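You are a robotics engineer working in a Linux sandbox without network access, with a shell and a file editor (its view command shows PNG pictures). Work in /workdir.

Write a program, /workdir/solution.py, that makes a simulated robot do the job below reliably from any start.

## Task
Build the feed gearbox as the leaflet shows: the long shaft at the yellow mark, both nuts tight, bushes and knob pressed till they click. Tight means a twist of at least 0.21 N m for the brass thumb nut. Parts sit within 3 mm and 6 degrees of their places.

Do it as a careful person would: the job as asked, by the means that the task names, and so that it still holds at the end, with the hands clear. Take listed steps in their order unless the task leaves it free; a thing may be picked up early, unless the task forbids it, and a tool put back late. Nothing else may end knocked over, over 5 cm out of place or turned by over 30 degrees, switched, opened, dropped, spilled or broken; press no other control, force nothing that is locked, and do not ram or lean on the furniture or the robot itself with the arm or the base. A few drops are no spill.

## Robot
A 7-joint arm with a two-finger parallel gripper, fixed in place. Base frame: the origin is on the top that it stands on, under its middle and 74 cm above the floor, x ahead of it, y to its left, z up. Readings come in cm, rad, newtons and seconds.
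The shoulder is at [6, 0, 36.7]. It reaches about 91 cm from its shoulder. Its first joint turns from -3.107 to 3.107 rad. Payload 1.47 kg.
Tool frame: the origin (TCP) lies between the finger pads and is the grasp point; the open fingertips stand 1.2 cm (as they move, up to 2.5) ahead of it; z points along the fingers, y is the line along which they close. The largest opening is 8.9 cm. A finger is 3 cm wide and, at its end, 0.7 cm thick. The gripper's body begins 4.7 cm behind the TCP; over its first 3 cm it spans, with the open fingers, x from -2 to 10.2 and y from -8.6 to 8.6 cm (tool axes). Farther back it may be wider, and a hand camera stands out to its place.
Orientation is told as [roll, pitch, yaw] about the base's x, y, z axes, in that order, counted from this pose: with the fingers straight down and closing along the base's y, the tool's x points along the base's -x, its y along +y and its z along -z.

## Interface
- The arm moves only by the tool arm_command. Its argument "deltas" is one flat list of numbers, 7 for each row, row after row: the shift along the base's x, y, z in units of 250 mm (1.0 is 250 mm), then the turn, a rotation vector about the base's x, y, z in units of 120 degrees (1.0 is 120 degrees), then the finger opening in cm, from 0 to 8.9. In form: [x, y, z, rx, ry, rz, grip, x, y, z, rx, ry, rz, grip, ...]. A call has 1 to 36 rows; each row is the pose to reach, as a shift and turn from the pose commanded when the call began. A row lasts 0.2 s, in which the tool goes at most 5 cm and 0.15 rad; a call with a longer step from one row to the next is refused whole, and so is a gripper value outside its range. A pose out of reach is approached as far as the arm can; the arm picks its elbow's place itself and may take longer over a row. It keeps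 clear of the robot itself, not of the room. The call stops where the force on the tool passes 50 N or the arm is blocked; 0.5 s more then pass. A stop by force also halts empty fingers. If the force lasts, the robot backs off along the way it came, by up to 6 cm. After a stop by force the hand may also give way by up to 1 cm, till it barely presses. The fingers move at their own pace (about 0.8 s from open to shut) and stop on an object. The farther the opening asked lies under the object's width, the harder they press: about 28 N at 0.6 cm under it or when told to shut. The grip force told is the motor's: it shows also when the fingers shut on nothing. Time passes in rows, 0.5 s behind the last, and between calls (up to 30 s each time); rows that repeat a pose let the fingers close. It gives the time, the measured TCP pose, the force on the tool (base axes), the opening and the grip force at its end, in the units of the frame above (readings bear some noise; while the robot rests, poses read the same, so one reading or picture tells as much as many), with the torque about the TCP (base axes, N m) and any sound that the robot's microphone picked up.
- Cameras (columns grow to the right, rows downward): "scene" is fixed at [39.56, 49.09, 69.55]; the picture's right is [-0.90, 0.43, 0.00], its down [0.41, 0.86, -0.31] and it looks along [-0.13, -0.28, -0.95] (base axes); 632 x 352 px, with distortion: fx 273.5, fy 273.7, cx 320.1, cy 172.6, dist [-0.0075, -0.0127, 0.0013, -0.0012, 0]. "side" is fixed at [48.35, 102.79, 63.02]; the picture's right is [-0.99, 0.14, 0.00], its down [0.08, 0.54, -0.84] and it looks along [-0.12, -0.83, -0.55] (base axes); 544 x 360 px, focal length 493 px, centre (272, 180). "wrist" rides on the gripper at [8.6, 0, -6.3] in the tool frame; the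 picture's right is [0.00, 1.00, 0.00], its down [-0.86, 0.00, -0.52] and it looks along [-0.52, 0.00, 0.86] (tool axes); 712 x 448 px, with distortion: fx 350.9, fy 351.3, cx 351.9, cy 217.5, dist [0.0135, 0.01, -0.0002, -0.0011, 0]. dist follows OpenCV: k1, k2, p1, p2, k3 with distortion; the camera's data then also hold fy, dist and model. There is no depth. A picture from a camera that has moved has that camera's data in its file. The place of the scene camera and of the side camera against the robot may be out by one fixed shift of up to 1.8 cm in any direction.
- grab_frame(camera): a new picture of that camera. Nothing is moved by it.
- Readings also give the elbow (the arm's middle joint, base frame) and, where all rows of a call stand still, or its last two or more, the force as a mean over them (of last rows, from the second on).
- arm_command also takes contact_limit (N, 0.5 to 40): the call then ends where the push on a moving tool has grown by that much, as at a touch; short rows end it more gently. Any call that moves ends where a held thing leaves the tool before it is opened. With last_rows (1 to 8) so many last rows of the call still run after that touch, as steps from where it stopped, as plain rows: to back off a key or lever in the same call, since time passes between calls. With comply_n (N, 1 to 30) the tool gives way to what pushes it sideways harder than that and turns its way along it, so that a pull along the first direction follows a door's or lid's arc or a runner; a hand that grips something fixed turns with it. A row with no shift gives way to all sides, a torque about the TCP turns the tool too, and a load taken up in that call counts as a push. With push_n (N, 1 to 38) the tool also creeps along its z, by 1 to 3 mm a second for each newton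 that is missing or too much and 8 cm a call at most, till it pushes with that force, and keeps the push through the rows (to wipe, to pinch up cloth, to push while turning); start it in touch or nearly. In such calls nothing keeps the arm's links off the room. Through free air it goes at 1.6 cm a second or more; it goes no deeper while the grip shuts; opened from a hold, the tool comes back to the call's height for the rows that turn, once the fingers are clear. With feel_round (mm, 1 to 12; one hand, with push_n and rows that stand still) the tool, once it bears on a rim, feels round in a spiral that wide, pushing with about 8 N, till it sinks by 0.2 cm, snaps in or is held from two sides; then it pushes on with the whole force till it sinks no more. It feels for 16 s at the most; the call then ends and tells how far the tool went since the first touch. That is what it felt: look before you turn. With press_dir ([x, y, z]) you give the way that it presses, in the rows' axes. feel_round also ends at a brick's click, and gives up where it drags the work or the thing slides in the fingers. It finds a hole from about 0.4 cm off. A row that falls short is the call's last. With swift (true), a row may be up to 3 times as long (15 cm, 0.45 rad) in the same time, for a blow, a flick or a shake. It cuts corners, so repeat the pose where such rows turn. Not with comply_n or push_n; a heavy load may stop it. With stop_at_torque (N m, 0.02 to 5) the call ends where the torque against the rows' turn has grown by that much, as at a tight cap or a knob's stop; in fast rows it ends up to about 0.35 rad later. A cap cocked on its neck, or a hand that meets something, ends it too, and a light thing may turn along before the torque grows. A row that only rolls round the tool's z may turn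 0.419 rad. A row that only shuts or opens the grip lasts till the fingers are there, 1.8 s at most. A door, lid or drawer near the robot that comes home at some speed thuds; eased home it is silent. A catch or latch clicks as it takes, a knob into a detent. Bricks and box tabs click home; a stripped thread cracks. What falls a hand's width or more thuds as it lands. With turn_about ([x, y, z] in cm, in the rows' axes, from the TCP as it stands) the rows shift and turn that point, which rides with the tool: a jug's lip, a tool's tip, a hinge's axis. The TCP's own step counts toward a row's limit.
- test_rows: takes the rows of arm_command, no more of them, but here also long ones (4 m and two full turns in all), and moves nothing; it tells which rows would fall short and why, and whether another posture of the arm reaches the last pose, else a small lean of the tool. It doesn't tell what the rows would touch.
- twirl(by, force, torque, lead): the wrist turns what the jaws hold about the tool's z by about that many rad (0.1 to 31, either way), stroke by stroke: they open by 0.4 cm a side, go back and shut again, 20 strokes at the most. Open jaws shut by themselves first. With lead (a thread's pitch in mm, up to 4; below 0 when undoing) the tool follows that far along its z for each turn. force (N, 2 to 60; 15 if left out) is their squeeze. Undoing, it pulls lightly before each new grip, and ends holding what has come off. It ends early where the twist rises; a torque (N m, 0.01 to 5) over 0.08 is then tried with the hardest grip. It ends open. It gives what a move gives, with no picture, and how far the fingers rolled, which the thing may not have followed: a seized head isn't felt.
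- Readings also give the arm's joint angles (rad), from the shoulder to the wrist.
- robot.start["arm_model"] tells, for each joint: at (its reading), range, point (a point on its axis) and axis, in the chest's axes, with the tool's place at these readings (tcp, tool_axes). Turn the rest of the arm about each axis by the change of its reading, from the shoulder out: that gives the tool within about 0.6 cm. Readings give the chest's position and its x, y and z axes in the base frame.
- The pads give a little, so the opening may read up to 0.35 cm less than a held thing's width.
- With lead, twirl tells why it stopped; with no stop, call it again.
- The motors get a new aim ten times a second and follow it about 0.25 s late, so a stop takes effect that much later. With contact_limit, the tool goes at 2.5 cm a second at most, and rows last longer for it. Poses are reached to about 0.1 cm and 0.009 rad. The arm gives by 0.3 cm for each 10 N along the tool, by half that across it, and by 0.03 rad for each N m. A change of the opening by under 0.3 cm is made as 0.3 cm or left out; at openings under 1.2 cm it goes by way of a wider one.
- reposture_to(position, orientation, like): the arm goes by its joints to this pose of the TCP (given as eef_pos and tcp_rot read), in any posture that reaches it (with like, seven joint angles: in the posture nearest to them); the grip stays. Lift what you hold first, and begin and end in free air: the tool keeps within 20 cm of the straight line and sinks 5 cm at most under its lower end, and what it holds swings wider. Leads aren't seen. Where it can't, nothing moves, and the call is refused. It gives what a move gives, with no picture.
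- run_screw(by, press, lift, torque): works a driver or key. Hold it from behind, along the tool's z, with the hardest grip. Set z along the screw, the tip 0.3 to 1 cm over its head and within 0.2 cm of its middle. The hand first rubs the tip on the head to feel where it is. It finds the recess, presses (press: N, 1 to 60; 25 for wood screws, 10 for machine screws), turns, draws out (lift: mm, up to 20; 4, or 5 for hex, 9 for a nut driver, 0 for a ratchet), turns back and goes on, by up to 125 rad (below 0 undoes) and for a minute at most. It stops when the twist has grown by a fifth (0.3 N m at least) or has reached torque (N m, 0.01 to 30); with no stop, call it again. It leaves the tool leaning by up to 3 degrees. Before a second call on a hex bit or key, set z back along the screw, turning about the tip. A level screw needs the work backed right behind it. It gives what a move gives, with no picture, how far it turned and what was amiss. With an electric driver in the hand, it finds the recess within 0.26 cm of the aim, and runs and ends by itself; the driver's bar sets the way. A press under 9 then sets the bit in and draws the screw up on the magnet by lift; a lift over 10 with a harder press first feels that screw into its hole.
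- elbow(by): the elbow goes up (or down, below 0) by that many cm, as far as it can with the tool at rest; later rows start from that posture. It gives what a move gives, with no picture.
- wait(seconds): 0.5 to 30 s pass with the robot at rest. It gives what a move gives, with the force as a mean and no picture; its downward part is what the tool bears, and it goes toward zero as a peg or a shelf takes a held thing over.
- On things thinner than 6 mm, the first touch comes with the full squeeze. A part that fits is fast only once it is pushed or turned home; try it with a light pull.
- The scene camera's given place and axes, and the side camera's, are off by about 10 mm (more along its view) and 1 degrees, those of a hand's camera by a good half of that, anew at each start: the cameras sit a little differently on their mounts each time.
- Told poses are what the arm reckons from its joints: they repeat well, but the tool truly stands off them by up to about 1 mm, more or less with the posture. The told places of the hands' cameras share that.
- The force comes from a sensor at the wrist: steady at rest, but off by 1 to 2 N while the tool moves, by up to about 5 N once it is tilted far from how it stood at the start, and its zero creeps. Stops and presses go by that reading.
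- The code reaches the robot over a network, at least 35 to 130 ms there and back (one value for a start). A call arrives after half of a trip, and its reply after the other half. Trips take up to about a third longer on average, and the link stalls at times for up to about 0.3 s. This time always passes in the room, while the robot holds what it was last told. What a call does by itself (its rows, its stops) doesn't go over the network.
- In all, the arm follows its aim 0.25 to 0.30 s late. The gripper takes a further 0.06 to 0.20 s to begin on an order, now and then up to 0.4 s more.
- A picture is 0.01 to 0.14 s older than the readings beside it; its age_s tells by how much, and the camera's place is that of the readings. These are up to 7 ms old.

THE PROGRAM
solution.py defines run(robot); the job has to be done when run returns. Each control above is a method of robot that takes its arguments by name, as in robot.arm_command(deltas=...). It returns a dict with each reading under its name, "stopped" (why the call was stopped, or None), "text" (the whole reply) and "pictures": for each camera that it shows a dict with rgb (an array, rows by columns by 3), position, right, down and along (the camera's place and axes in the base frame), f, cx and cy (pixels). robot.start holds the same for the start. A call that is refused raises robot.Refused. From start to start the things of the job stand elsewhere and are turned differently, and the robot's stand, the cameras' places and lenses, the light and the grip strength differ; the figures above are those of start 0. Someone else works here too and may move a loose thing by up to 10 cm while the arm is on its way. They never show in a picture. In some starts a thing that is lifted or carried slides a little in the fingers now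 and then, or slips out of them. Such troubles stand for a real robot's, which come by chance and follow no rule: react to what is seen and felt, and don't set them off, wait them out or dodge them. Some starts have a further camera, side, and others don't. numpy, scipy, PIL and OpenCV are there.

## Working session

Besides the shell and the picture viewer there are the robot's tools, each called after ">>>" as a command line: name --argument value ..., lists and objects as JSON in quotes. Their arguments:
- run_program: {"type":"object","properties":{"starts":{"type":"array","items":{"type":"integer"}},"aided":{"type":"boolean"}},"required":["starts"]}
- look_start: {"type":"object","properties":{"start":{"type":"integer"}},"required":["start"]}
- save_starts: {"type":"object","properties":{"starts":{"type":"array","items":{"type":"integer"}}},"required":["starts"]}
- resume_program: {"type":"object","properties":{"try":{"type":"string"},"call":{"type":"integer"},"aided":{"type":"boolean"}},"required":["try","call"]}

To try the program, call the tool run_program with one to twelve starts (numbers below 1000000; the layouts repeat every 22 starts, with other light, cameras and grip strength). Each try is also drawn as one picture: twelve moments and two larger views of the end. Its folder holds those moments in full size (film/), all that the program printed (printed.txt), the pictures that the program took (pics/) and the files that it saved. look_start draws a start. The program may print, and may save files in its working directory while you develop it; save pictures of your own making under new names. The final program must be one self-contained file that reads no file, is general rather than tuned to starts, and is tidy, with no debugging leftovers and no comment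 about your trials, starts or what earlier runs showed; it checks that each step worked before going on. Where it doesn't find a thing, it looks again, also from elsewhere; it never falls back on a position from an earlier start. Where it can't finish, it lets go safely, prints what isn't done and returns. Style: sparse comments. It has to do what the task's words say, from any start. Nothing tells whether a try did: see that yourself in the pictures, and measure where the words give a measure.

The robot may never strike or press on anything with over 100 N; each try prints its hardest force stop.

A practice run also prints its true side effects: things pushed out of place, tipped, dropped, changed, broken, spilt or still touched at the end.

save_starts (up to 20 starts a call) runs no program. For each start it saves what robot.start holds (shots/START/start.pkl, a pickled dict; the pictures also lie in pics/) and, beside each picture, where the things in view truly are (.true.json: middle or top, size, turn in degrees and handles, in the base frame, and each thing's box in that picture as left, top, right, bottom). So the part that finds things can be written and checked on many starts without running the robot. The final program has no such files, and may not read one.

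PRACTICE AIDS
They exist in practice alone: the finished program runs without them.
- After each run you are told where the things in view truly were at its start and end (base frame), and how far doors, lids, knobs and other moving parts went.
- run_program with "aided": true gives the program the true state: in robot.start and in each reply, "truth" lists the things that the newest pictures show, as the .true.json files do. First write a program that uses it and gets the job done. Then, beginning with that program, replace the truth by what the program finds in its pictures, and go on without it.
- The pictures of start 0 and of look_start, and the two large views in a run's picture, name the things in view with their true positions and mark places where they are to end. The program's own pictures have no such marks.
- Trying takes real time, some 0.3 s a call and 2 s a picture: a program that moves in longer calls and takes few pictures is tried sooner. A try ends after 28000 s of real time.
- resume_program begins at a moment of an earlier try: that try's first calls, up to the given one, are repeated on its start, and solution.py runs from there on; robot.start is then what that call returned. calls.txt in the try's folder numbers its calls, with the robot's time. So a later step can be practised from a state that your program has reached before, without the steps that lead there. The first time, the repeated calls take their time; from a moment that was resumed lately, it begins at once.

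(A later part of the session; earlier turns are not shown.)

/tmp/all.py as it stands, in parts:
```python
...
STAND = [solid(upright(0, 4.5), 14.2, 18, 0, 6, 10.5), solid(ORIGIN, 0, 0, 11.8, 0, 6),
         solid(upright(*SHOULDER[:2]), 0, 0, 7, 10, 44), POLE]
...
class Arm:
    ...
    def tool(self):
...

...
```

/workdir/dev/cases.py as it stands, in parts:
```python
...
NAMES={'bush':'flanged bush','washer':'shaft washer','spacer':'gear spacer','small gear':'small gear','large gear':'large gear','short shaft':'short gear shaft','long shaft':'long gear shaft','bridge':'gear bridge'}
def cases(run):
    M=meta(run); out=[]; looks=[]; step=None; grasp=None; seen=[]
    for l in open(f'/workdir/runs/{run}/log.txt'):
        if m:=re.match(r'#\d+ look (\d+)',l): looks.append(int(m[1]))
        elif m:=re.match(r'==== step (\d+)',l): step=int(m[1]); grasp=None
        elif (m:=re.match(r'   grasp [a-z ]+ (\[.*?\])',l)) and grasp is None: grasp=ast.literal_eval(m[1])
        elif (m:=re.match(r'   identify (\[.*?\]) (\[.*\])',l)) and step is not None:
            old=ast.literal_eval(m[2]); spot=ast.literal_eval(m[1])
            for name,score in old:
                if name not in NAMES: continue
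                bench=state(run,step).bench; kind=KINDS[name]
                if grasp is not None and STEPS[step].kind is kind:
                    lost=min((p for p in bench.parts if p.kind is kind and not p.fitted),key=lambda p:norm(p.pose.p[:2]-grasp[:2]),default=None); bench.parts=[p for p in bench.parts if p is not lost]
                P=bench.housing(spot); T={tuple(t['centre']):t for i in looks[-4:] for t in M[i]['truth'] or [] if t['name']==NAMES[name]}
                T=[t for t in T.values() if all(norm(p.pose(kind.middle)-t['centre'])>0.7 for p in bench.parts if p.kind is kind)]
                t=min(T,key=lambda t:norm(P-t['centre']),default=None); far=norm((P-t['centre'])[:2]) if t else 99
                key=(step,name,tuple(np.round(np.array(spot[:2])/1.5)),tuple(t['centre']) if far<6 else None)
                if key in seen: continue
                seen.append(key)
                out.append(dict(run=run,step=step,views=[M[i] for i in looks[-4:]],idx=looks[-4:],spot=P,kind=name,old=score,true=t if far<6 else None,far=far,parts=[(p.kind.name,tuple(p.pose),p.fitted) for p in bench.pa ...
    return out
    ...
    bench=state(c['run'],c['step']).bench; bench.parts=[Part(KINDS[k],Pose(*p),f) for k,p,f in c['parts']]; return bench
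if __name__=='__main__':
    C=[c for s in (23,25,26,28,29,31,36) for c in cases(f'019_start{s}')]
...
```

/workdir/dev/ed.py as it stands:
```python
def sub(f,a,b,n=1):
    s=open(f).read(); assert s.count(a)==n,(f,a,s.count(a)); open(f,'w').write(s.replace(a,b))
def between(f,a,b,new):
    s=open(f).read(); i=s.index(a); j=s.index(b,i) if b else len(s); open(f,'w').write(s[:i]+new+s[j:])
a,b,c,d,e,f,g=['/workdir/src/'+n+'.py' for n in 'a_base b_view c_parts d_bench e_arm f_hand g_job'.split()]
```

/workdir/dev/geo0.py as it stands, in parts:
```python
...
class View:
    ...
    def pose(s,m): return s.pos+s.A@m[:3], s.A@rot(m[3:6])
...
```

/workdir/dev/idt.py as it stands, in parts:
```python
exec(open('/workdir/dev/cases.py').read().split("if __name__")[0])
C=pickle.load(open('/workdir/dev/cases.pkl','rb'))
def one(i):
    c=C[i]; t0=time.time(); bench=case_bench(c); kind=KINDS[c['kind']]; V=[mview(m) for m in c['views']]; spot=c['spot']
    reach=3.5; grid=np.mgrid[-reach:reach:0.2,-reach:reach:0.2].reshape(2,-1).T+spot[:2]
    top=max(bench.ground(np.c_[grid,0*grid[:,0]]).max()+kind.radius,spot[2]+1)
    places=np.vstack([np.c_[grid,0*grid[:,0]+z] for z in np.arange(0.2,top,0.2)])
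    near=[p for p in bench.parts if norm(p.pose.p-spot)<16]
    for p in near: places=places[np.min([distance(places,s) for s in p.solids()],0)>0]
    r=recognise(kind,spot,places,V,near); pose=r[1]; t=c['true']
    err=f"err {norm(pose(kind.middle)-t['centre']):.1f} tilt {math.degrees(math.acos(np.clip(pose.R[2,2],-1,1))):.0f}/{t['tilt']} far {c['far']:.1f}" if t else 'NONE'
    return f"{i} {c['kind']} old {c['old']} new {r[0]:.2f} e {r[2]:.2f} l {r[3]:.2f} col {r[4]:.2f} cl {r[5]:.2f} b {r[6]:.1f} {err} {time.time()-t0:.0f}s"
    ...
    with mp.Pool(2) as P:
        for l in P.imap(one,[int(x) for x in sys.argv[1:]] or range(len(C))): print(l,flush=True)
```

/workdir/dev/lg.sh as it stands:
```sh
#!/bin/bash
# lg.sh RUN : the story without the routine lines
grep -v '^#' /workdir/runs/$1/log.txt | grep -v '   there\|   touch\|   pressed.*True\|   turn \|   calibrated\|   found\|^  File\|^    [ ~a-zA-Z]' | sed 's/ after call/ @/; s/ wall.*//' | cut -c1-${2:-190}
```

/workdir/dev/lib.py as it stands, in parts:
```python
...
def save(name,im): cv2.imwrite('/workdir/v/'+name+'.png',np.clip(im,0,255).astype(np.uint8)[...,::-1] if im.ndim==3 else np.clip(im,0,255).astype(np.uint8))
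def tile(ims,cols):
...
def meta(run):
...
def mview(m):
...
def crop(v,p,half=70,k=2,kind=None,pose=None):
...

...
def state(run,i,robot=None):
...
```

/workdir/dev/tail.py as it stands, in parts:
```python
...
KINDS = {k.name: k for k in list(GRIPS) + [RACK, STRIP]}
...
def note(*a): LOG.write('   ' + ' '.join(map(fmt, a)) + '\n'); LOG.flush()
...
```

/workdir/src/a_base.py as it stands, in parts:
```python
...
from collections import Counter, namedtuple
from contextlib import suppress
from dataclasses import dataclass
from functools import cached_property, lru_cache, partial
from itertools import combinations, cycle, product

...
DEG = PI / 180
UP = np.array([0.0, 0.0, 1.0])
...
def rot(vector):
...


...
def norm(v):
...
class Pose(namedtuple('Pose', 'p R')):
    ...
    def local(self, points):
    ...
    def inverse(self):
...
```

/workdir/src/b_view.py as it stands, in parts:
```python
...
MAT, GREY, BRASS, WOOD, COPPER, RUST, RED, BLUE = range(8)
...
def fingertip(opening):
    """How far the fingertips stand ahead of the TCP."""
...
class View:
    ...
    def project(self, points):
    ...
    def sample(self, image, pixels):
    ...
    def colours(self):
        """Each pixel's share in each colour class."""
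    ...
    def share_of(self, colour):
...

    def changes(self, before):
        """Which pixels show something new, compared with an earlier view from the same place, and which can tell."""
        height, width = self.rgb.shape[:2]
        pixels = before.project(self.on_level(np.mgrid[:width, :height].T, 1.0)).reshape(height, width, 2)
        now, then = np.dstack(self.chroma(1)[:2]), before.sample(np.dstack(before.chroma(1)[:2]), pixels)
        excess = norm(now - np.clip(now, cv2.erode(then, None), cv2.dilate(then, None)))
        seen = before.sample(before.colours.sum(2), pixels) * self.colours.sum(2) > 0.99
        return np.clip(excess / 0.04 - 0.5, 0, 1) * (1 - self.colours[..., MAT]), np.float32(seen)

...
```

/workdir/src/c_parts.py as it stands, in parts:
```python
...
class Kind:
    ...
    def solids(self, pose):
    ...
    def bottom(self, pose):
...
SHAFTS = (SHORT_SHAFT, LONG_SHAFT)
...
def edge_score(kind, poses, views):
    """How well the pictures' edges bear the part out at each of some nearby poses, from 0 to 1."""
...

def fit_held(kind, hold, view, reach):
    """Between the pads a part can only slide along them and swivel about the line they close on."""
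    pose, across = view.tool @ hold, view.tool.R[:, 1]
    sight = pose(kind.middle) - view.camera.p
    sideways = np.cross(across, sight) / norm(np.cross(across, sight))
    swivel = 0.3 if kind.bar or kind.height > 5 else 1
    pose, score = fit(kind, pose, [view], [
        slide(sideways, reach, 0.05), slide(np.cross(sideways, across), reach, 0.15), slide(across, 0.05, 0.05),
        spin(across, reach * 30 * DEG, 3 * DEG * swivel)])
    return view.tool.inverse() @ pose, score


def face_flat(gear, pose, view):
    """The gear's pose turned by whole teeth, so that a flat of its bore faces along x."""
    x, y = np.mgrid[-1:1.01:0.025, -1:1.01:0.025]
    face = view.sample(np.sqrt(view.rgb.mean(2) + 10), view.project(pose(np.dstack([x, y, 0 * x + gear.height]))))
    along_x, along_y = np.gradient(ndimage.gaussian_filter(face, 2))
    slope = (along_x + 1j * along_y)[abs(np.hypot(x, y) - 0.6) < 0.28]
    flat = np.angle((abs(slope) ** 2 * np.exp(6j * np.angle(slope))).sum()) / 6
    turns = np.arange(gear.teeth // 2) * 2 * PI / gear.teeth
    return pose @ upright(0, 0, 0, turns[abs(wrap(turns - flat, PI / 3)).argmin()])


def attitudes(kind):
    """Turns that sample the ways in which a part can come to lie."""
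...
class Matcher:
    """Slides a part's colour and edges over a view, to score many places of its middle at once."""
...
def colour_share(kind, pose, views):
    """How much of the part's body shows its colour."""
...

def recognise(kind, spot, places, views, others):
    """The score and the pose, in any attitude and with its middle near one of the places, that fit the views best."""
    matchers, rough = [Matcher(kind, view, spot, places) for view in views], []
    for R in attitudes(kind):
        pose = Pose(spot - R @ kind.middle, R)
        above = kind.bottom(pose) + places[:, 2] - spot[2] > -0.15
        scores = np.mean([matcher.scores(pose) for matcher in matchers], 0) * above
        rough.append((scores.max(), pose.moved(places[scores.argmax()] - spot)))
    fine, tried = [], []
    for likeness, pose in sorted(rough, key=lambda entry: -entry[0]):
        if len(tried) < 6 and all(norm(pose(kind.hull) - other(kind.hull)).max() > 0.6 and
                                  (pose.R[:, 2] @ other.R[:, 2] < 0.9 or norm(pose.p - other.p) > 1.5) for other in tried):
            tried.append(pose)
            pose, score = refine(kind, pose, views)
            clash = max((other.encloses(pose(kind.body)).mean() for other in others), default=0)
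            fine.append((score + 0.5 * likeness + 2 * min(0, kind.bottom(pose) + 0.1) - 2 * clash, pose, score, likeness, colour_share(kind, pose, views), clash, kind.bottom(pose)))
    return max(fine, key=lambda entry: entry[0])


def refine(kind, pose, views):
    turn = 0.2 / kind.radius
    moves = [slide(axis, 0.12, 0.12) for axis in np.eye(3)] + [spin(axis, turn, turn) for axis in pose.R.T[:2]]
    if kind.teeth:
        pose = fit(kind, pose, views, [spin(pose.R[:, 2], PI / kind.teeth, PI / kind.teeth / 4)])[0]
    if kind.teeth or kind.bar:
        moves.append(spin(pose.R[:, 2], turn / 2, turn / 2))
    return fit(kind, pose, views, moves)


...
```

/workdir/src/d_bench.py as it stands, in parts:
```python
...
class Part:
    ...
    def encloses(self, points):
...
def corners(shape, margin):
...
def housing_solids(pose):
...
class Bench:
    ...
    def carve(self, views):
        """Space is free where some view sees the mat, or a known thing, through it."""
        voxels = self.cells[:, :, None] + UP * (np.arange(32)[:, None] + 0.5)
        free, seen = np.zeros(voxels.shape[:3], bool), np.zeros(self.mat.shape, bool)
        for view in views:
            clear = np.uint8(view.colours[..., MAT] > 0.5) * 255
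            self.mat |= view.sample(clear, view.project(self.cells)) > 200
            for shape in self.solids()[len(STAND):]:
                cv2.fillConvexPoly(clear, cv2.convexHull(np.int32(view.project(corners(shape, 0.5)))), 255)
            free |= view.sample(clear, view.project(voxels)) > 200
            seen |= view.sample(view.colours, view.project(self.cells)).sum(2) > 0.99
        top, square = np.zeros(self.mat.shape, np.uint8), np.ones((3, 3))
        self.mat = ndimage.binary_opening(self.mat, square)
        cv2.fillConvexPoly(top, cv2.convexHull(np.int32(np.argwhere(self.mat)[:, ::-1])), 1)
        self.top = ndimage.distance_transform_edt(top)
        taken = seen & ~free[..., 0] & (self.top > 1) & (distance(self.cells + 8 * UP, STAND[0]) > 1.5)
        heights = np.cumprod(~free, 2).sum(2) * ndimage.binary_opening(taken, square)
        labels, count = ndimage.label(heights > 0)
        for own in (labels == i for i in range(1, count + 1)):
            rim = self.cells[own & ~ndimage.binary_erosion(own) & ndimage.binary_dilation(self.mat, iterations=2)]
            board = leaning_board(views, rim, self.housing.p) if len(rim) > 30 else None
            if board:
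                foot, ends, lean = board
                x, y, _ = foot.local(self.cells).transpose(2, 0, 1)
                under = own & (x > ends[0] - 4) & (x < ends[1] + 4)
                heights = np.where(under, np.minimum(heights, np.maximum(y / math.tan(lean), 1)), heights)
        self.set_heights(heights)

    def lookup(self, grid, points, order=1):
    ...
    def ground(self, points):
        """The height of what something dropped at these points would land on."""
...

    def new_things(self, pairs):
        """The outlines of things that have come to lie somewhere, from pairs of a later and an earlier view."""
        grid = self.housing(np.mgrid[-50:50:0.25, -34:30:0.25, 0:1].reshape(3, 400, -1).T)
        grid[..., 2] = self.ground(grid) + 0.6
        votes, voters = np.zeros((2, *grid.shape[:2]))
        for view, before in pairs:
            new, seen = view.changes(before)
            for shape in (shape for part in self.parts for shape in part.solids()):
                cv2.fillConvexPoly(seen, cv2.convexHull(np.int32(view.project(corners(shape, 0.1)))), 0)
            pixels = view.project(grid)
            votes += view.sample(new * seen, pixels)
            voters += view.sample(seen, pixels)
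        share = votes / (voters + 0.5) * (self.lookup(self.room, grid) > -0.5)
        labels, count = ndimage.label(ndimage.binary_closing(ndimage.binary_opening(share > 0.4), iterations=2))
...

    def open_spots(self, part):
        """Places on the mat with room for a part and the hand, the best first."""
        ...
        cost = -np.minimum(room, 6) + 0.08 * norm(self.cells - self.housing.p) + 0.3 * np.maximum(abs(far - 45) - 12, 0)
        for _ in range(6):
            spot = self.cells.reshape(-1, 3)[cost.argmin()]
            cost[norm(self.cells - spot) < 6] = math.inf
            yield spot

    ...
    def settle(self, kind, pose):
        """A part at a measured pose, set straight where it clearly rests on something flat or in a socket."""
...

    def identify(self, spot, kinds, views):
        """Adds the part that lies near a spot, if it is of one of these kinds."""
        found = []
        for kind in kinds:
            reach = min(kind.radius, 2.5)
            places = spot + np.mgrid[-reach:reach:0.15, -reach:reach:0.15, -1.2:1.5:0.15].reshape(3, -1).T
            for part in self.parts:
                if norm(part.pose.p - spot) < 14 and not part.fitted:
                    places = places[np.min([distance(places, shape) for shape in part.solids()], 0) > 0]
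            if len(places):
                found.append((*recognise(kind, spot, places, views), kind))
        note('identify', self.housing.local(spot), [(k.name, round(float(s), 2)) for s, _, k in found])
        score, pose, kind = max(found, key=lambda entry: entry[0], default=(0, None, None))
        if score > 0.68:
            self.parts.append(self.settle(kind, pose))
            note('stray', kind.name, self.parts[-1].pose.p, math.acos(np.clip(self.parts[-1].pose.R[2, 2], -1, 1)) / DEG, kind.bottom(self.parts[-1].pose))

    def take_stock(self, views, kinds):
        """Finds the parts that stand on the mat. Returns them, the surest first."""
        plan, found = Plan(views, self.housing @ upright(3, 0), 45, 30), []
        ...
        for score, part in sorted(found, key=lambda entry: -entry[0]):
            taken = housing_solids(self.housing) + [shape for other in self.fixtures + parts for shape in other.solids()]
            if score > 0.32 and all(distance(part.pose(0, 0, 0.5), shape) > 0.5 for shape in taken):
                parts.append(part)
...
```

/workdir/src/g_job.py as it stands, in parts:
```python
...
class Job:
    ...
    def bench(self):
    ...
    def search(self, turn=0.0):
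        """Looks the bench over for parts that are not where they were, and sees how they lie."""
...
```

```bash
cd /workdir && dev/lg.sh 019_start28 150 | sed -n '/step 3 /,$p' | grep -v "locate" | head -70
```

```text
==== step 3 long shaft @ 296
   plan 0.09
   grasp long shaft [62.15, 40.29, 6.33] -165.13 0.00 2.20 1.50 1.10
   PRACTICE DROP long shaft [62.24, 40.33, 16.88] 9.47 9.45
   TROUBLE the long shaft slipped out of the fingers
   spots [[23.5, -7.8, 2.8], [19.2, -10.0, 1.5]] ['long shaft']
   identify [23.5, -7.75, 2.8] [('long shaft', 0.52)]
   identify [19.2, -10.02, 1.54] [('long shaft', 0.77)]
   stray long shaft [62.95, 38.79, 2.78] 90.00 2.20
   plan 8.95
   grasp long shaft [57.2, 33.21, 4.77] -136.26 40.00 1.88 0.56 0.78
REFUSED reposture_to it found no way there; nothing moved
REFUSED reposture_to it found no way there; nothing moved
REFUSED reposture_to it found no way there; nothing moved
   hold [-0.377, 0.066, 0.364] -2.42 0.50 0.34
   sink 1.02 3.36 [4.01, -0.02]
   sink 1.02 3.38 [3.92, -0.22]
   sink 1.02 3.34 [4.09, 0.28]
   sink 1.02 3.35 [4.19, -0.02]
   sink 1.02 3.36 [3.82, 0.07]
   sink 1.02 3.36 [3.87, -0.42]
   sink 1.02 3.32 [4.04, 0.31]
   sink 1.02 3.37 [4.14, -0.22]
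   sink 1.02 3.34 [3.89, 0.22]
   sink 1.02 3.36 [3.77, -0.16]
   sink 1.02 3.34 [4.26, 0.22]
   sink 1.02 3.37 [3.85, -0.6]
   sink 1.02 2.20 [4.17, 0.52]
   sink 1.02 2.27 [4.16, 0.55]
   sink 1.02 2.33 [4.14, 0.52]
   sink 1.02 2.34 [4.21, 0.61]
   sink 1.02 2.34 [4.15, 0.61]
   TROUBLE the long shaft does not go into its place
   sink 0.46 0.22 [12.46, 11.71]
   parked long shaft 21.77 84.00 33.88
   identify [8.0, 11.0, 0.93] [('long shaft', 0.9)]
   stray long shaft [40.45, 46.38, 0.58] 90.00 0.00
   spots [[23.5, -7.8, 2.8]] []
   plan 7.34
   grasp long shaft [37.26, 42.03, 2.71] -126.95 57.00 2.20 0.30 1.10
   TROUBLE the long shaft slipped out of the fingers
   spots [[10.5, 10.3, 0.6], [23.5, -7.8, 2.8]] ['long shaft']
   identify [10.51, 10.25, 0.6] [('long shaft', 0.94)]
   stray long shaft [43.16, 47.13, 0.58] 90.00 0.00
   plan 7.36
   grasp long shaft [39.42, 43.2, 2.71] -133.89 57.00 2.20 0.30 1.10
   hold [-0.103, -0.062, 0.159] 1.29 0.65 0.44
   sink 1.02 1.08 [4.03, -0.02]
==== step 4 short shaft @ 586
   plan 0.09
   grasp short shaft [58.74, 36.9, 6.33] -165.13 0.00 2.20 1.50 1.10
   hold [0.088, -0.012, -0.019] -0.17 0.46 0.41
   sink 1.02 1.00 [0.053, -0.031]
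==== step 5 short shaft @ 609
   plan 0.66
   grasp short shaft [65.47, 43.69, 6.35] -165.10 8.00 2.20 1.49 1.10
   hold [0.867, 0.041, -0.177] 7.71 0.30 0.21
   sink 1.02 3.78 [-4.03, -0.0]
   sink 1.02 2.85 [-4.15, 0.01]
   sink 1.02 2.85 [-4.37, -0.04]
   sink 1.02 2.95 [-4.14, 0.02]
   sink 1.02 2.98 [-4.13, -0.08]
   sink 1.02 3.17 [-4.11, -0.01]
   sink 1.02 2.91 [-4.4, 0.02]
   sink 1.02 3.02 [-4.14, -0.01]
   sink 1.02 3.10 [-4.4, -0.11]
   sink 1.02 3.23 [-4.11, -0.02]
   sink 1.02 3.12 [-4.31, 0.13]
   sink 1.02 3.24 [-4.08, -0.01]
   sink 1.02 3.14 [-4.65, -0.03]
```

```bash
cd /workdir && ls runs | cut -c1-3 | sort | uniq -c | tr '\n' ' '; python - <<'E'
exec(open('dev/cases.py').read().split("if __name__")[0])
import os
for run in sorted(os.listdir('runs')):
    if not os.path.exists(f'runs/{run}/meta.pkl'): continue
    M=meta(run)
    if not M or not M[0].get('truth'): continue
    out=[]
    for i,m in enumerate(M):
        if m['tag']=='held' and m['kind'] in NAMES:
            k=KINDS[m['kind']]; P=Pose(*m['pose']); T=[t for t in m['truth'] if t['name']==NAMES[k.name]]
            if not T: continue
            t=min(T,key=lambda t:norm(P(k.middle)-t['centre'])); d=(np.array(t['centre'])-P(k.middle))@m['tool'][1]
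            tl=min(t['tilt'],180-t['tilt'])
            if norm(d)>0.2 or tl>2: out.append(f"{i} {k.name} d{d.round(2).tolist()} t{tl}")
    print(run,sum(m['tag']=='held' for m in M),out)
E
```

```text
      1 002       1 003       1 004       1 005       1 006      12 007       1 008       1 009       1 010       1 011       1 012       1 013       1 014       1 015       2 016       4 017      10 018       8 019 Traceback (most recent call last):
  File "<stdin>", line 5, in <module>
  File "<string>", line 45, in meta
IndexError: only integers, slices (`:`), ellipsis (`...`), numpy.newaxis (`None`) and integer or boolean arrays are valid indices
```

```bash
cd /workdir && python - <<'E'
exec(open('dev/cases.py').read().split("if __name__")[0])
import os
for run in sorted(os.listdir('runs')):
    if not os.path.exists(f'runs/{run}/meta.pkl') or run<'015': continue
    M=meta(run)
    if not M or not M[0].get('truth'): print(run,'unaided'); continue
    out=[]
    for i,m in enumerate(M):
        if m['tag']=='held' and m['kind'] in NAMES:
            k=KINDS[m['kind']]; P=Pose(*m['pose']); T=[t for t in m['truth'] if t['name']==NAMES[k.name]]
            if not T: continue
            t=min(T,key=lambda t:norm(P(k.middle)-t['centre'])); d=(np.array(t['centre'])-P(k.middle))@m['tool'][1]
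            tl=min(t['tilt'],180-t['tilt'])
            if norm(d)>0.25 or tl>2: out.append(f"{i} {k.name} d{d.round(2).tolist()} t{tl}")
    print(run,sum(m['tag']=='held' for m in M),out)
E
grep -h "   hold" runs/01[5-9]*/log.txt | awk '{gsub(/[\[\],]/,""); if ($2>0.25||$2<-0.25||$5>3.5||$5<-3.5||$3>0.1||$3<-0.1) print}' | head -60
```

```text
016_start1 unaided
016_start2 unaided
017_start1 unaided
017_start3 unaided
017_start5 unaided
017_start9 unaided
018_start0 0 []
018_start10 0 []
018_start11 0 []
018_start12 0 []
018_start17 0 []
018_start2 0 []
018_start4 0 []
018_start6 0 []
018_start7 0 []
018_start8 0 []
019_start23 28 ['55 long shaft d[-0.86, 0.11, 0.8] t21']
019_start25 14 []
019_start26 3 []
019_start28 7 ['85 long shaft d[-0.18, 0.04, 0.23] t4', '125 short shaft d[-0.1, 0.04, 1.85] t3']
019_start29 10 []
019_start31 1 []
019_start35 unaided
019_start36 4 []
   hold 0.533 -0.062 0.313 9.79 0.44 0.33
   hold -0.329 -0.022 0.238 -3.38 0.63 0.53
   hold 0.656 -0.019 0.005 9.84 0.42 0.32
   hold -0.289 0.047 0.188 -2.44 0.63 0.43
   hold -0.27 -0.006 0.175 -2.06 0.53 0.48
   hold -0.281 0.028 0.222 -0.56 0.69 0.55
   hold 0.766 -0.066 -0.116 6.13 0.40 0.31
   hold 0.436 -0.041 0.351 8.66 0.40 0.37
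   hold -0.282 0.012 0.171 -1.13 0.66 0.48
   hold -0.118 0.047 0.067 3.94 0.58 0.49
   hold -0.377 0.066 0.364 -2.42 0.50 0.34
   hold 0.867 0.041 -0.177 7.71 0.30 0.21
   hold 0.704 -0.025 -0.041 6.86 0.45 0.38
```

```bash
cd /workdir && python - <<'E'
exec(open('dev/lib.py').read())
ims=[]
for run,i in [('019_start28',125),('019_start28',85),('019_start23',55),('019_start28',122)]:
    m=meta(run)[i]; v=mview(m); k=KINDS[m['kind']]; P=Pose(*m['pose']); print(m['tag'],m['kind'])
    ims.append(crop(v,P(k.middle),100,2,k,P))
import re
for run in ['016_start1','016_start2','017_start1','017_start3','017_start5','017_start9']:
    last=None
    for l in open(f'runs/{run}/log.txt'):
        if x:=re.match(r'#\d+ look (\d+)',l): last=int(x[1])
        if l.startswith('   hold') and abs(float(l.split('] ')[1].split()[0]))>6 and len(ims)<6:
            m=meta(run)[last]; v=mview(m); k=KINDS[m['kind']]; P=Pose(*m['pose']); print(run,last,m['kind'],l.strip()); ims.append(crop(v,P(k.middle),100,2,k,P))
save('show',tile(ims,3))
E
```

```text
held short shaft
held long shaft
held long shaft
inspect short shaft
016_start2 31 long shaft hold [0.533, -0.062, 0.313] 9.79 0.44 0.33
017_start5 28 long shaft hold [0.656, -0.019, 0.005] 9.84 0.42 0.32
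```

View /workdir/v/show.png

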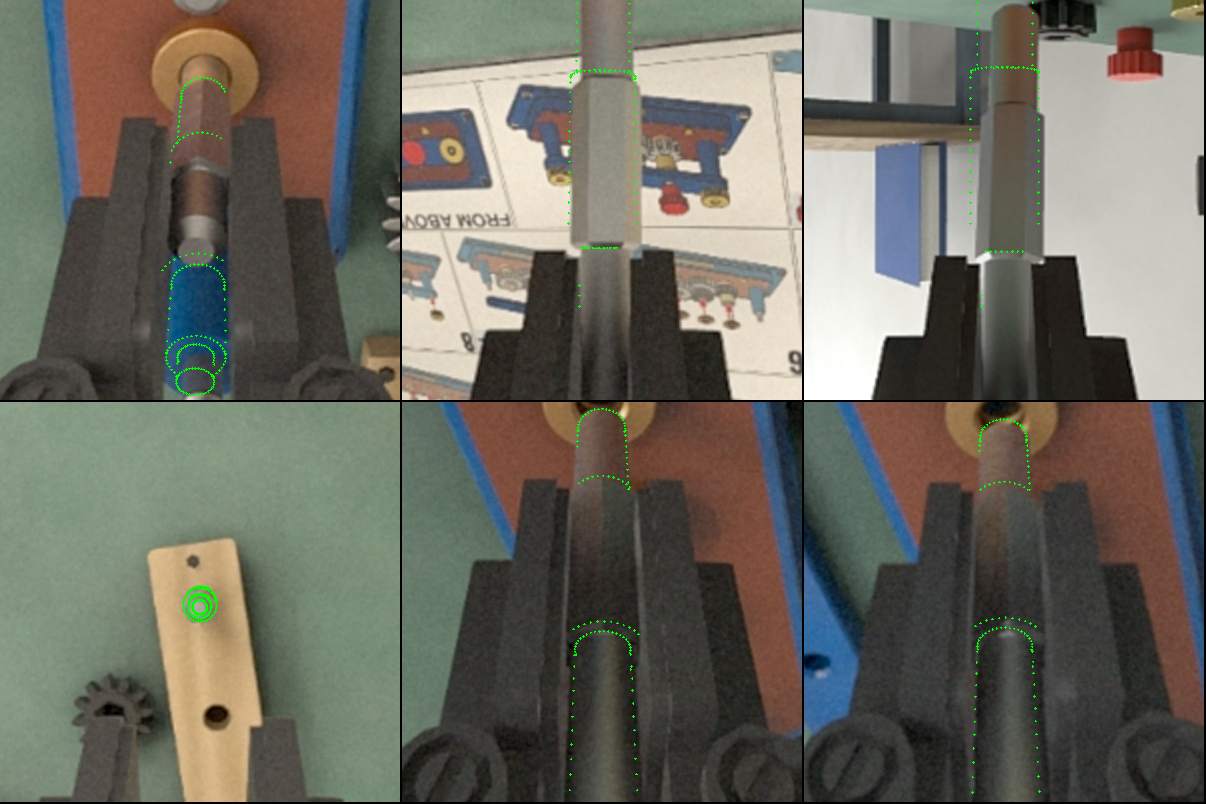

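```bash
cd /workdir && cat > dev/h1.py <<'E'
exec(open('/workdir/dev/cases.py').read().split("if __name__")[0])
def fit_held2(kind,hold,view,span):
    pivot=UP*(fingertip(span)-0.5); down=view.tool.R.T@-UP*[1,0,1]
    def moved(slip,swivel): R=rot([0,swivel,0]); return Pose(pivot+slip*down-R@pivot,R)@hold
    grid=list(product(np.arange(0,2.3 if kind in SHAFTS else 1.3,0.08),np.arange(-24,25,3)*DEG))
    out={}
    for slip,sw in grid:
        P=view.tool@moved(slip,sw); out[slip,sw]=edge_score(kind,[P.moved(view.tool.R[:,1]*y) for y in (-.04,0,.04)],[view]).max()
    return out
def one(a):
    run,i=a; m=meta(run)[i]; v=mview(m); k=KINDS[m['kind']]; P=Pose(*m['pose']); hold=v.tool.inverse()@P
    o=fit_held2(k,hold,v,v.opening); base=max(s for (a,b),s in o.items() if a<.1 and abs(b)<.01)
    b1=max((s,a) for (a,b),s in o.items() if abs(b)<.01); b2=max((s,a,b/DEG) for (a,b),s in o.items())
    return (run,i,k.name,base,b1,b2,hold.lean/DEG)
if __name__=='__main__':
    import os,multiprocessing as mp
    A=[(run,i) for run in sorted(os.listdir('/workdir/runs')) if run[:3] in('016','017','019') for i,m in enumerate(meta(run)) if m['tag']=='held']
    with mp.Pool(2) as P: R=P.map(one,A)
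    pickle.dump(R,open('/workdir/dev/h1.pkl','wb')); print(len(R))
    for run,i,k,base,b1,b2,lean in R:
        if b2[0]-base>0.05: print(run[2:],i,k,f'{base:.2f} | {b1[0]:.2f} d{b1[1]:.2f} | {b2[0]:.2f} d{b2[1]:.2f} sw{b2[2]:.0f} lean{lean:.0f}')
E
OMP_NUM_THREADS=1 timeout 570 python dev/h1.py
```

```text
113
7_start1 20 bush 0.50 | 0.56 d0.16 | 0.56 d0.16 sw0 lean0
7_start5 24 bush 0.38 | 0.55 d0.24 | 0.55 d0.24 sw0 lean0
7_start5 28 long shaft 0.32 | 0.32 d0.00 | 0.43 d0.08 sw9 lean0
7_start5 40 small gear 0.35 | 0.42 d0.16 | 0.43 d0.16 sw3 lean0
7_start5 84 washer 0.43 | 0.43 d0.00 | 0.49 d0.00 sw3 lean8
9_start23 55 long shaft 0.25 | 0.27 d0.16 | 0.40 d0.16 sw-21 lean58
9_start23 98 short shaft 0.44 | 0.44 d0.00 | 0.52 d0.16 sw-6 lean44
9_start23 208 thumb nut 0.52 | 0.52 d0.00 | 0.58 d0.00 sw3 lean0
9_start28 125 short shaft 0.22 | 0.36 d2.24 | 0.44 d1.92 sw-6 lean8
9_start29 105 spacer 0.58 | 0.63 d0.16 | 0.63 d0.16 sw0 lean0
```

```bash
cd /workdir && python - <<'E'
exec(open('dev/lib.py').read())
import re
for run,st in (('019_start23',6),('019_start28',5),('019_start36',4)):
    J=state(run,st); M=meta(run)
    L=open(f'runs/{run}/log.txt').read().split(f'==== step {st} ')[1]; idx=[int(x) for x in re.findall(r'look (\d+)',L)][:12]
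    for s,p in J.fitted.items():
        if s.kind in SHAFTS:
            T={t['yaw'] for i in idx for t in M[i]['truth'] if 'gear shaft' in t['name'] and norm(np.array(t['centre'][:2])-p.pose.p[:2])<.5}
            print(run,s.at,p.stray,round(p.pose.yaw/DEG%60),[y%60 for y in T])
E
grep -n "sink" runs/019_start23/log.txt | sed -n '12,16p'; sed -n '/==== step 7 /,/==== step 8 /p' runs/019_start23/log.txt | tail -14 | cut -c1-200;  grep -h -A1 "grasp knob" runs/01[67]*/log.txt | head -0; grep -h "sink 8.72\|sink 8.70\|sink 7.00" runs/01[67]*/log.txt | cut -c1-20 | sort | uniq -c | tr '\n' ' '; grep -h "twir" runs/017_start1/log.txt | cut -c1-330
```

```text
019_start23 4.0 True 45 []
019_start23 0.0 True 30 [30.0]
019_start23 -4.0 False 0 [0.0]
019_start28 4.0 True 30 [30.0]
019_start28 0.0 False 15 [15.0]
019_start36 4.0 True 45 [45.0]
690:   sink 3.30 3.30 [4.05, -0.03]
722:   sink 4.92 4.64 [0.029, -0.016]
725:   sink 3.30 3.30 [-0.005, -0.005]
755:   sink 3.30 3.29 [-3.94, 0.02]
858:   sink 2.08 2.04 [5.25, -10.06]
#572 arm_  t1128 p[39.89, 21.82, 11.22] yaw81.1 F[0.3, 0.1, -1.1] Tz0.02 w5.41 q 
#573 look 126
   hold [-0.001, 0.059, 0.026] -0.00 0.72 0.57
   turn -6.00
#574 arm_ {'contact_limit': 6} t1129 p[39.87, 21.83, 11.03] yaw75.2 F[0.4, 0.3, -1.1] Tz0.01 w5.41 q 
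#575 arm_ {'contact_limit': 3} t1134 p[39.84, 21.84, 7.28] yaw75.2 F[0.2, 0.2, -1.0] Tz0.02 w5.41 q 
   sink 4.92 4.64 [0.029, -0.016]
#576 arm_ {'contact_limit': 6} t1135 p[39.84, 21.83, 7.26] yaw81.0 F[0.6, 0.2, -0.8] Tz0.01 w5.41 q 
#577 arm_ {'contact_limit': 3} t1138 p[39.85, 21.82, 5.94] yaw81.0 F[0.7, 0.1, -0.6] Tz0.01 w5.41 q stopped in row 10: TOUCH
   sink 3.30 3.30 [-0.005, -0.005]
#578 arm_  t1139 p[39.85, 21.82, 5.93] yaw81.0 F[0.5, 0.2, 0.9] Tz0.02 w6.16 q 
#579 arm_  t1140 p[39.85, 21.81, 7.44] yaw81.0 F[0.4, 0.1, 0.7] Tz0.01 w6.16 q 
#580 arm_  t1142 p[39.87, 21.85, 15.05] yaw81.0 F[0.4, 0.2, 0.7] Tz0.01 w6.16 q 
==== step 8 spacer after call 580 wall 14:23:14
      1    sink 7.00 6.98 [0       1    sink 7.00 7.01 [0       1    sink 8.70 8.63 [-       1    sink 8.70 8.65 [-       2    sink 8.70 8.68 [8       2    sink 8.72 8.74 [4 
```

```bash
cd /workdir && python - <<'E'
import re,glob
for f in sorted(glob.glob('runs/019*/log.txt')):
    L=open(f).read().split('\n')
    for i,l in enumerate(L):
        if l.startswith('   grasp') and 'shaft' in l:
            w=[re.search(r' w(\S+)',x)[1] for x in L[i:i+22] if x.startswith('#') and ' w' in x]
            print(f[9:16],l[9:21],l.split('] ')[1],' '.join(w[4:14]))
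E
grep -h "twir" runs/019_start23/log.txt runs/017*/log.txt | cut -c1-420 | head -6
```

```text
start23 long shaft [ -164.98 0.00 2.20 1.50 1.10 2.21 2.21 1.09 1.09 1.09 1.09 1.09 1.84 0.24 0.24
start23 long shaft [ -76.69 32.00 1.88 0.30 0.78 1.89 1.89 0.96 0.96 0.91 0.88 0.91 0.91 0.91 0.91
start23 short shaft  -164.93 0.00 2.20 1.50 1.10 2.16 2.16 1.12 1.12 1.12 1.12 1.12 1.79 0.24 0.24
start23 short shaft  -170.59 0.00 2.20 0.51 1.10 2.21 2.21 1.28 1.28 1.28 1.28 1.28 1.28 1.28 1.92
start23 short shaft  -157.91 46.00 2.20 0.28 1.10 2.24 2.24 1.28 1.28 1.28 1.28 1.28 1.28 1.28 1.28
start23 short shaft  -164.93 0.00 2.20 1.50 1.10 2.24 2.24 1.12 1.12 1.12 1.12 1.09 1.09 1.09 1.09
start25 long shaft [ -164.94 0.00 2.20 1.50 1.10 2.2 2.2 1.12 1.12 1.12 1.12 1.12 1.12 1.12 1.12
start25 short shaft  -164.94 0.00 2.20 1.50 1.10 2.24 2.24 1.08 1.08 1.08 1.08 1.08 1.08 1.08 1.08
start25 short shaft  -164.94 16.00 2.20 1.47 1.10 2.2 2.2 1.08 1.08 1.08 1.08 1.08 1.08 1.08 1.08
start26 long shaft [ 149.96 0.00 2.20 1.50 1.10 2.18 2.18 1.07 1.07 1.07 1.07 1.07 1.85 0.22 0.22
start28 long shaft [ -165.13 0.00 2.20 1.50 1.10 2.19 2.19 1.11 1.11 1.11 1.11 1.11 1.83 0.24 0.24
start28 long shaft [ -136.26 40.00 1.88 0.56 0.78 1.89 1.89 0.87 0.87 0.87 0.87 0.87 0.87 0.87 0.87
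start28 long shaft [ -126.95 57.00 2.20 0.30 1.10 2.19 2.19 1.29 1.29 1.29 0.39 0.39 1.08 1.08 1.08
start28 long shaft [ -133.89 57.00 2.20 0.30 1.10 2.19 2.19 1.29 1.29 1.29 1.29 1.29 1.29 1.29 1.29
start28 short shaft  -165.13 0.00 2.20 1.50 1.10 2.28 2.28 1.11 1.11 1.11 1.11 1.08 1.08 1.08 1.08
start28 short shaft  -165.10 8.00 2.20 1.49 1.10 2.19 2.19 1.11 1.11 1.08 1.08 1.08 1.08 1.08 1.08
start29 long shaft [ -165.04 0.00 2.20 1.50 1.10 2.2 2.2 1.08 1.08 1.08 1.08 1.08 1.08 1.08 1.08
start29 short shaft  -165.04 0.00 2.20 1.50 1.10 2.2 2.2 1.08 1.08 1.08 1.08 1.08 1.08 1.08 1.08
start29 short shaft  -164.95 16.00 2.20 1.47 1.10 2.2 2.2 1.08 1.08 1.08 1.08 1.08 1.08 1.08 1.08
start36 long shaft [ -165.14 0.00 2.20 1.50 1.10 2.21 2.21 1.09 1.09 1.09 1.09 1.09 1.84 0.24 0.24
start36 long shaft [ 130.22 0.00 2.20 0.77 1.10 2.21 2.21 1.28 1.28 1.28 1.28 1.28 1.28 1.28 1.95
start36 long shaft [ -142.58 0.00 2.20 0.51 1.10 2.24 2.24 1.28 1.28 1.28 1.28 1.25 1.25 1.25 1.92
start36 long shaft [ -142.58 32.00 1.88 0.30 0.78 1.92 1.92 1.92 2.64 2.64 2.64 0.0 0.0 0.0 0.0
start36 long shaft [ -142.90 32.00 1.88 0.30 0.78 1.89 1.89 1.89 0.88 0.88 0.88 0.88 0.88 0.88 0.88
start36 short shaft  -165.05 0.00 2.20 1.50 1.10 2.21 2.21 1.09 1.09 1.09 1.09 1.09 1.79 0.19 0.19
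start36 short shaft  169.57 0.00 2.20 0.51 1.10 2.21 2.21 1.28 1.28 1.28 1.28 1.28 1.25 1.25 1.92
start36 short shaft  -142.57 0.00 2.20 0.51 1.10 2.24 2.24 1.25 1.25 1.25 1.25 1.25 1.25 1.25 1.92
start36 short shaft  -142.78 0.00 2.20 0.51 1.10 2.24 2.24 1.25 1.25 1.25 1.25 1.25 1.25 1.25 1.92
start36 short shaft  -142.57 0.00 2.20 0.51 1.10 2.24 2.24 1.25 1.25 1.25 1.25 1.25 1.25 1.25 1.92
start36 short shaft  -142.57 0.00 2.20 0.51 1.10 2.24 2.24 1.25 1.25 1.25 1.25 1.25 1.25 1.25 1.92
start36 short shaft  -142.57 0.00 2.20 0.51 1.10 2.24 2.24 1.25 1.25 1.25 1.25 1.25 1.25 1.25 1.92
start36 short shaft  -142.16 0.00 2.20 0.51 1.10 2.24 2.24 1.25 1.25 1.25 1.25 1.25 1.25 1.25 1.92
start36 short shaft  -142.57 0.00 2.20 0.51 1.10 2.24 2.24 1.25 1.25 1.25 1.25 1.25 1.25 1.25 1.92
start36 short shaft  -142.57 0.00 2.20 0.51 1.10 2.24 2.24 1.25 1.25 1.25 1.25 1.25 1.25 1.25 1.92
#979 twir {'by': 31, 'force': 15, 'torque': 0.3, 'lead': 1.25} t1908 p[46.12, 28.42, 11.42] yaw19.5 F[0.4, 0.2, 1.1] Tz0.02 w4.19 q1.2 0.5 -0.6 2.1 0.5 0.6 3.1 fingers rolled: 19.024 | strokes: 7
#980 twir {'by': 31, 'force': 15, 'torque': 0.3, 'lead': 1.25} t1985 p[46.04, 28.34, 11.17] yaw156.4 F[0.5, 0.4, 1.1] Tz0.02 w4.19 q fingers rolled: 13.963 | strokes: 8 | stopped: the twist at the wrist rose to the torque asked for
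#1003 twir {'by': 31, 'force': 15, 'torque': 0.3, 'lead': 1.25} t2081 p[33.87, 16.2, 11.15] yaw60.2 F[0.0, 0.5, 1.2] Tz0.03 w4.19 q fingers rolled: 18.326 | strokes: 7
#1004 twir {'by': 31, 'force': 15, 'torque': 0.3, 'lead': 1.25} t2157 p[33.84, 16.22, 10.75] yaw155.3 F[0.1, 0.4, 1.3] Tz0.03 w4.19 q0.3 0.1 0.2 2.8 -0.0 0.3 1.0 fingers rolled: 15.01 | strokes: 8 | stopped: the twist at the wrist rose to the torque asked for
#557 twir {'by': 31, 'force': 15, 'torque': 0.3, 'lead': 1.25} t995 p[57.59, -7.57, 11.39] yaw-25.5 F[0.1, -1.1, 0.8] Tz0.01 w4.2 q0.5 0.6 -0.7 2.0 0.6 0.7 3.0 fingers rolled: 19.199 | strokes: 7
#558 twir {'by': 31, 'force': 15, 'torque': 0.3, 'lead': 1.25} t1063 p[57.62, -7.63, 11.25] yaw123.6 F[-0.1, -0.9, 0.9] Tz0.02 w4.2 q0.1 0.5 -0.2 2.0 0.2 0.6 0.7 fingers rolled: 14.015 | strokes: 7 | stopped: the twist at the wrist rose to the torque asked for
```

```bash
cd /workdir && python - <<'E'
exec(open('dev/ed.py').read())
sub(a,'from contextlib import suppress\n','from contextlib import suppress\nfrom copy import copy\n')
sub(a,'from itertools import combinations, cycle, product','from itertools import combinations, islice, product')

# ---- view
sub(b,'''    def changes(self, before):''','''    def silhouette(self, shapes, margin):
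        mask = np.zeros(self.rgb.shape[:2], np.float32)
        for shape in shapes:
            cv2.fillConvexPoly(mask, cv2.convexHull(np.int32(self.project(corners(shape, margin)))), 1)
        return mask

    def without(self, shapes):
        view, rest = copy(self), 1 - self.silhouette(shapes, 0.1)[..., None]
        view.colours, view.slopes = self.colours * rest, [slope * rest for slope in self.slopes]
        return view

    def changes(self, before):''')
sub(b,'''        return np.clip(excess / 0.04 - 0.5, 0, 1) * (1 - self.colours[..., MAT]), np.float32(seen)''',
 '''        return np.clip(excess / 0.04 - 0.5, 0, 1), np.float32(seen)''')

# ---- parts
between(c,'def fit_held(','def face_flat(','''def fit_held(kind, hold, view):
    """Between the pads a part can slide downwards and, where it is held askew, swivel."""
    pivot, down = UP * (fingertip(view.opening) - 0.5), -view.tool.R[2] * [1, 0, 1]
    swivels = np.arange(-24, 25, 3) * DEG if hold.lean > 20 * DEG else [0]

    def moved(slip, swivel):
        R = rot([0, swivel, 0])
        return Pose(pivot + slip * down - R @ pivot, R) @ hold

    def score(move):
        pose = view.tool @ moved(*move)
        return edge_score(kind, [pose.moved(view.tool.R[:, 1] * y) for y in (-0.04, 0, 0.04)], [view]).max()

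    best = max(product(np.arange(0, 2.3 if kind in SHAFTS else 1.3, 0.08), swivels), key=score)
    gain = score(best) - max(score((0, 0)), score((0.08, 0)))
    note('hold', best[0], best[1] / DEG, gain, score(best))
    return moved(*best) if gain > 0.11 else hold


''')
between(c,'def recognise(','def refine(','''def recognise(kind, spot, places, views, others):
    """The score and the pose, in any attitude and with its middle near one of the places, that fit the views best."""
    matchers, rough = [Matcher(kind, view, spot, places) for view in views], []
    for R in attitudes(kind):
        pose = Pose(spot - R @ kind.middle, R)
        above = kind.bottom(pose) + places[:, 2] - spot[2] > -0.15
        if above.any():
            scores = np.mean([matcher.scores(pose) for matcher in matchers], 0) * above
            rough.append((scores.max(), pose.moved(places[scores.argmax()] - spot)))

    def clash(pose):
        return max((other.encloses(pose(kind.body)).mean() for other in others), default=0)

    fine, tried = [(0, None)], []
    for likeness, pose in sorted(rough, key=lambda entry: -entry[0]):
        fresh = all(pose.R[:, 2] @ other.R[:, 2] < 0.9 or norm(pose.p - other.p) > 1.5 for other in tried)
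        if len(tried) < 6 and fresh and clash(pose) < 0.25 and colour_share(kind, pose, views) > 0.25:
            tried.append(pose)
            pose, score = refine(kind, pose, views)
            fine.append((score + 0.5 * likeness + 2 * min(0, kind.bottom(pose) + 0.1) - 2 * clash(pose), pose))
    return max(fine, key=lambda entry: entry[0])


''')

# ---- bench
sub(d,'''            for shape in self.solids()[len(STAND):]:
                cv2.fillConvexPoly(clear, cv2.convexHull(np.int32(view.project(corners(shape, 0.5)))), 255)
''','''            clear[view.silhouette(self.solids()[len(STAND):], 0.5) > 0] = 255
''')
between(d,'    def new_things(','    def open_spots(','''    def new_things(self, pairs, kinds):
        """Where things of these kinds' colours have come to lie, from pairs of a later and an earlier view."""
        grid = self.housing(np.mgrid[-50:50:0.25, -34:30:0.25, 0:1].reshape(3, 400, -1).T)
        grid[..., 2] = self.ground(grid) + 0.6
        votes, voters = np.zeros((2, *grid.shape[:2]))
        for view, before in pairs:
            new, seen = view.changes(before)
            new *= cv2.dilate(np.max([view.share_of(kind.colour) for kind in kinds], 0), None, iterations=2)
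            seen *= 1 - view.silhouette([shape for part in self.parts for shape in part.solids()], 0.1)
            pixels = view.project(grid)
            votes += view.sample(new * seen, pixels)
            voters += view.sample(seen, pixels)
        share = votes / (voters + 0.5) * (self.lookup(self.room, grid) > -0.5)
        labels, count = ndimage.label(ndimage.binary_closing(ndimage.binary_opening(share > 0.4), iterations=2))
        patches = sorted((labels == i + 1 for i in range(count)), key=lambda own: -share[own].sum())
        return [grid[own].mean(0) for own in patches if own.sum() > 10]

''')
sub(d,'''        for _ in range(6):
            spot =''','''        for _ in range(8):
            spot =''')
between(d,'    def identify(','    def take_stock(','''    def identify(self, spot, kinds, views):
        """The score and the part, of one of these kinds, that best explain the views of a spot."""
        near = [part for part in self.parts if norm(part.pose.p - spot) < 18]
        views = [view.without(shape for part in near if not part.fitted for shape in part.solids()) for view in views]
        floor = spot * [1, 1, 0] + np.mgrid[-3.6:3.7:0.2, -3.6:3.7:0.2, 0:1].reshape(3, -1).T
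        highest, found = max(self.ground(floor).max(), spot[2]), [(0, None, None)]
        for kind in kinds:
            places = np.vstack([floor + z * UP for z in np.arange(0.2, highest + min(kind.radius, 4.6) + 0.3, 0.2)])
            size = np.ones((int(34 * kind.bore) + 7,) * 2)
            shown = np.mean([view.sample(cv2.dilate(view.share_of(kind.colour) + 1 - view.colours.sum(2), size),
                                         view.project(places)) for view in views], 0)
            places = places[shown > 0.7]
            if len(places):
                found.append((*recognise(kind, places.mean(0), places, views, near), kind))
        note('identify', self.housing.local(spot), [(k.name, round(float(s), 2)) for s, _, k in found[1:]])
        score, pose, kind = max(found, key=lambda entry: entry[0])
        return score, pose and self.settle(kind, pose)

''')
sub(d,'''            taken = housing_solids(self.housing) + [shape for other in self.fixtures + parts for shape in other.solids()]
''','''            taken = self.solids() + [shape for other in parts for shape in other.solids()]
''')
E
python - <<'E'
exec(open('/workdir/dev/ed.py').read())
between('/workdir/dev/idt.py',"    reach=3.5","if __name__",'''    score,part=bench.identify(spot,[kind],V); t=c['true']; pose=part and part.pose
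    err=f"err {norm(pose(kind.middle)-t['centre']):.1f} tilt {math.degrees(math.acos(np.clip(pose.R[2,2],-1,1))):.0f}/{t['tilt']} far {c['far']:.1f}" if t and pose else f"MISS far {c['far']:.1f}" if t else 'none'
    return f"{i} {c['kind']} {c['old']}>{score:.2f} {err} {time.time()-t0:.0f}s"
''')
sub('/workdir/dev/idt.py','print(l,flush=True)',"print(l,end=' | ',flush=True)")
E
OMP_NUM_THREADS=1 timeout 570 python dev/idt.py
```

```text
0 bush 1.35>1.30 err 0.1 tilt 0/0 far 0.1 14s | 1 long shaft 0.48>0.59 none 52s | 2 long shaft 0.81>0.67 err 0.6 tilt 101/90 far 0.0 46s | 3 short shaft 0.47>0.63 err 0.2 tilt 98/90 far 4.4 34s | 4 short shaft 0.45>0.56 none 36s | 5 short shaft 0.4>0.66 err 0.2 tilt 96/90 far 4.4 37s | 6 short shaft 0.8>0.75 err 0.1 tilt 90/90 far 0.5 35s | 7 short shaft 0.86>0.83 err 0.2 tilt 90/90 far 0.2 36s | 8 small gear 0.85>0.79 err 0.0 tilt 0/0 far 0.0 17s | 9 spacer 1.12>1.09 err 0.1 tilt 90/90 far 0.2 5s | 10 spacer 1.42>1.38 err 0.0 tilt 0/180 far 0.6 5s | 11 washer 1.13>1.14 err 0.1 tilt 30/29 far 0.8 4s | 12 washer 1.44>1.42 err 0.1 tilt 0/0 far 0.1 4s | 13 bush 1.32>1.28 err 0.1 tilt 0/0 far 0.0 11s | 14 bush 1.27>1.24 err 0.1 tilt 0/0 far 0.0 10s | 15 spacer 1.32>1.32 err 0.1 tilt 0/0 far 0.1 5s | 16 washer 0.57>1.15 err 0.2 tilt 0/173 far 3.0 5s | 17 washer 0.51>0.30 none 4s | 18 washer 0.58>1.18 err 0.2 tilt 0/173 far 2.6 4s | 19 washer 0.51>0.00 none 4s | 20 washer 0.58>0.50 none 5s | 21 washer 0.54>0.00 none 4s | 22 washer 0.58>1.16 err 0.2 tilt 0/173 far 3.1 6s | 23 washer 0.65>0.00 none 3s | 24 washer 0.58>1.18 err 0.2 tilt 0/173 far 2.6 5s | 25 washer 0.69>0.00 none 4s | 26 washer 0.53>0.31 none 6s | 27 washer 0.52>0.23 none 6s | 28 washer 0.57>0.41 none 5s | 29 washer 0.54>0.00 none 4s | 30 washer 0.66>0.00 none 4s | 31 bush 1.41>1.34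 err 0.1 tilt 0/0 far 0.1 11s | 32 bush 1.37>1.33 err 0.1 tilt 0/0 far 0.1 11s | 33 long shaft 0.4>0.64 err 0.2 tilt 26/27 far 1.9 46s | 34 long shaft 0.4>0.61 err 0.3 tilt 26/27 far 1.2 44s | 35 long shaft 0.39>0.39 err 0.7 tilt 26/27 far 4.8 46s | 36 long shaft 0.44>0.00 none 50s | 37 long shaft 0.37>0.61 err 0.3 tilt 28/27 far 1.3 46s | 38 long shaft 0.45>0.00 none 45s | 39 long shaft 0.13>0.21 none 32s | 40 long shaft 0.4>0.47 err 0.7 tilt 27/27 far 4.7 47s | 41 long shaft 0.41>0.00 none 51s | 42 bush 1.39>1.35 err 0.1 tilt 0/0 far 0.0 12s | 43 bush 1.31>1.29 err 0.1 tilt 180/180 far 0.1 12s | 44 bush 1.04>1.03 err 0.1 tilt 76/76 far 0.2 13s | 45 bush 1.39>1.36 err 0.1 tilt 0/0 far 0.1 13s | 46 long shaft 0.52>0.51 err 3.2 tilt 45/90 far 5.2 56s | 47 long shaft 0.77>0.52 err 0.5 tilt 90/90 far 0.8 54s | 48 long shaft 0.9>0.89 err 0.1 tilt 90/90 far 0.1 43s | 49 long shaft 0.94>0.87 err 0.2 tilt 90/90 far 0.0 47s | 50 bush 1.2>0.93 err 0.1 tilt 180/180 far 0.1 12s | 51 bush 0.96>0.93 err 0.1 tilt 72/76 far 0.6 9s | 
```

```bash
cd /workdir && pkill -f idt.py; cat > dev/prof.py <<'E'
exec(open('/workdir/dev/idt.py').read().split("if __name__=='__main__':\n    import multi")[0])
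import cProfile,pstats
cv2.setNumThreads(1)
cProfile.run('print(one(int(sys.argv[1])))','/tmp/p'); pstats.Stats('/tmp/p').sort_stats('tottime').print_stats(12)
E
OMP_NUM_THREADS=1 python dev/prof.py 2 | cut -c1-140 | grep -v '^$' | head -22
```

```text
2 long shaft 0.81>0.67 err 0.6 tilt 101/90 far 0.0 56s
Fri Dec 25 16:09:12 2026    /tmp/p
         2102008 function calls (2102006 primitive calls) in 56.042 seconds
   Ordered by: internal time
   List reduced from 278 to 12 due to restriction <12>
   ncalls  tottime  percall  cumtime  percall filename:lineno(function)
     1676   39.245    0.023   39.245    0.023 {matchTemplate}
    23368    2.467    0.000    2.467    0.000 {method 'reduce' of 'numpy.ufunc' objects}
     1796    2.096    0.001    5.528    0.003 <string>:404(edges)
    13840    1.675    0.000    2.662    0.000 <string>:139(project)
        4    1.169    0.292    2.457    0.614 <string>:185(colours)
       30    0.712    0.024    2.941    0.098 <string>:444(edge_score)
        1    0.701    0.701    0.701    0.701 {method 'load' of '_pickle.Unpickler' objects}
     4011    0.435    0.000    0.435    0.000 {method 'astype' of 'numpy.ndarray' objects}
    19465    0.407    0.000    0.416    0.000 <string>:85(local)
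     1972    0.392    0.000    0.392    0.000 {remap}
```

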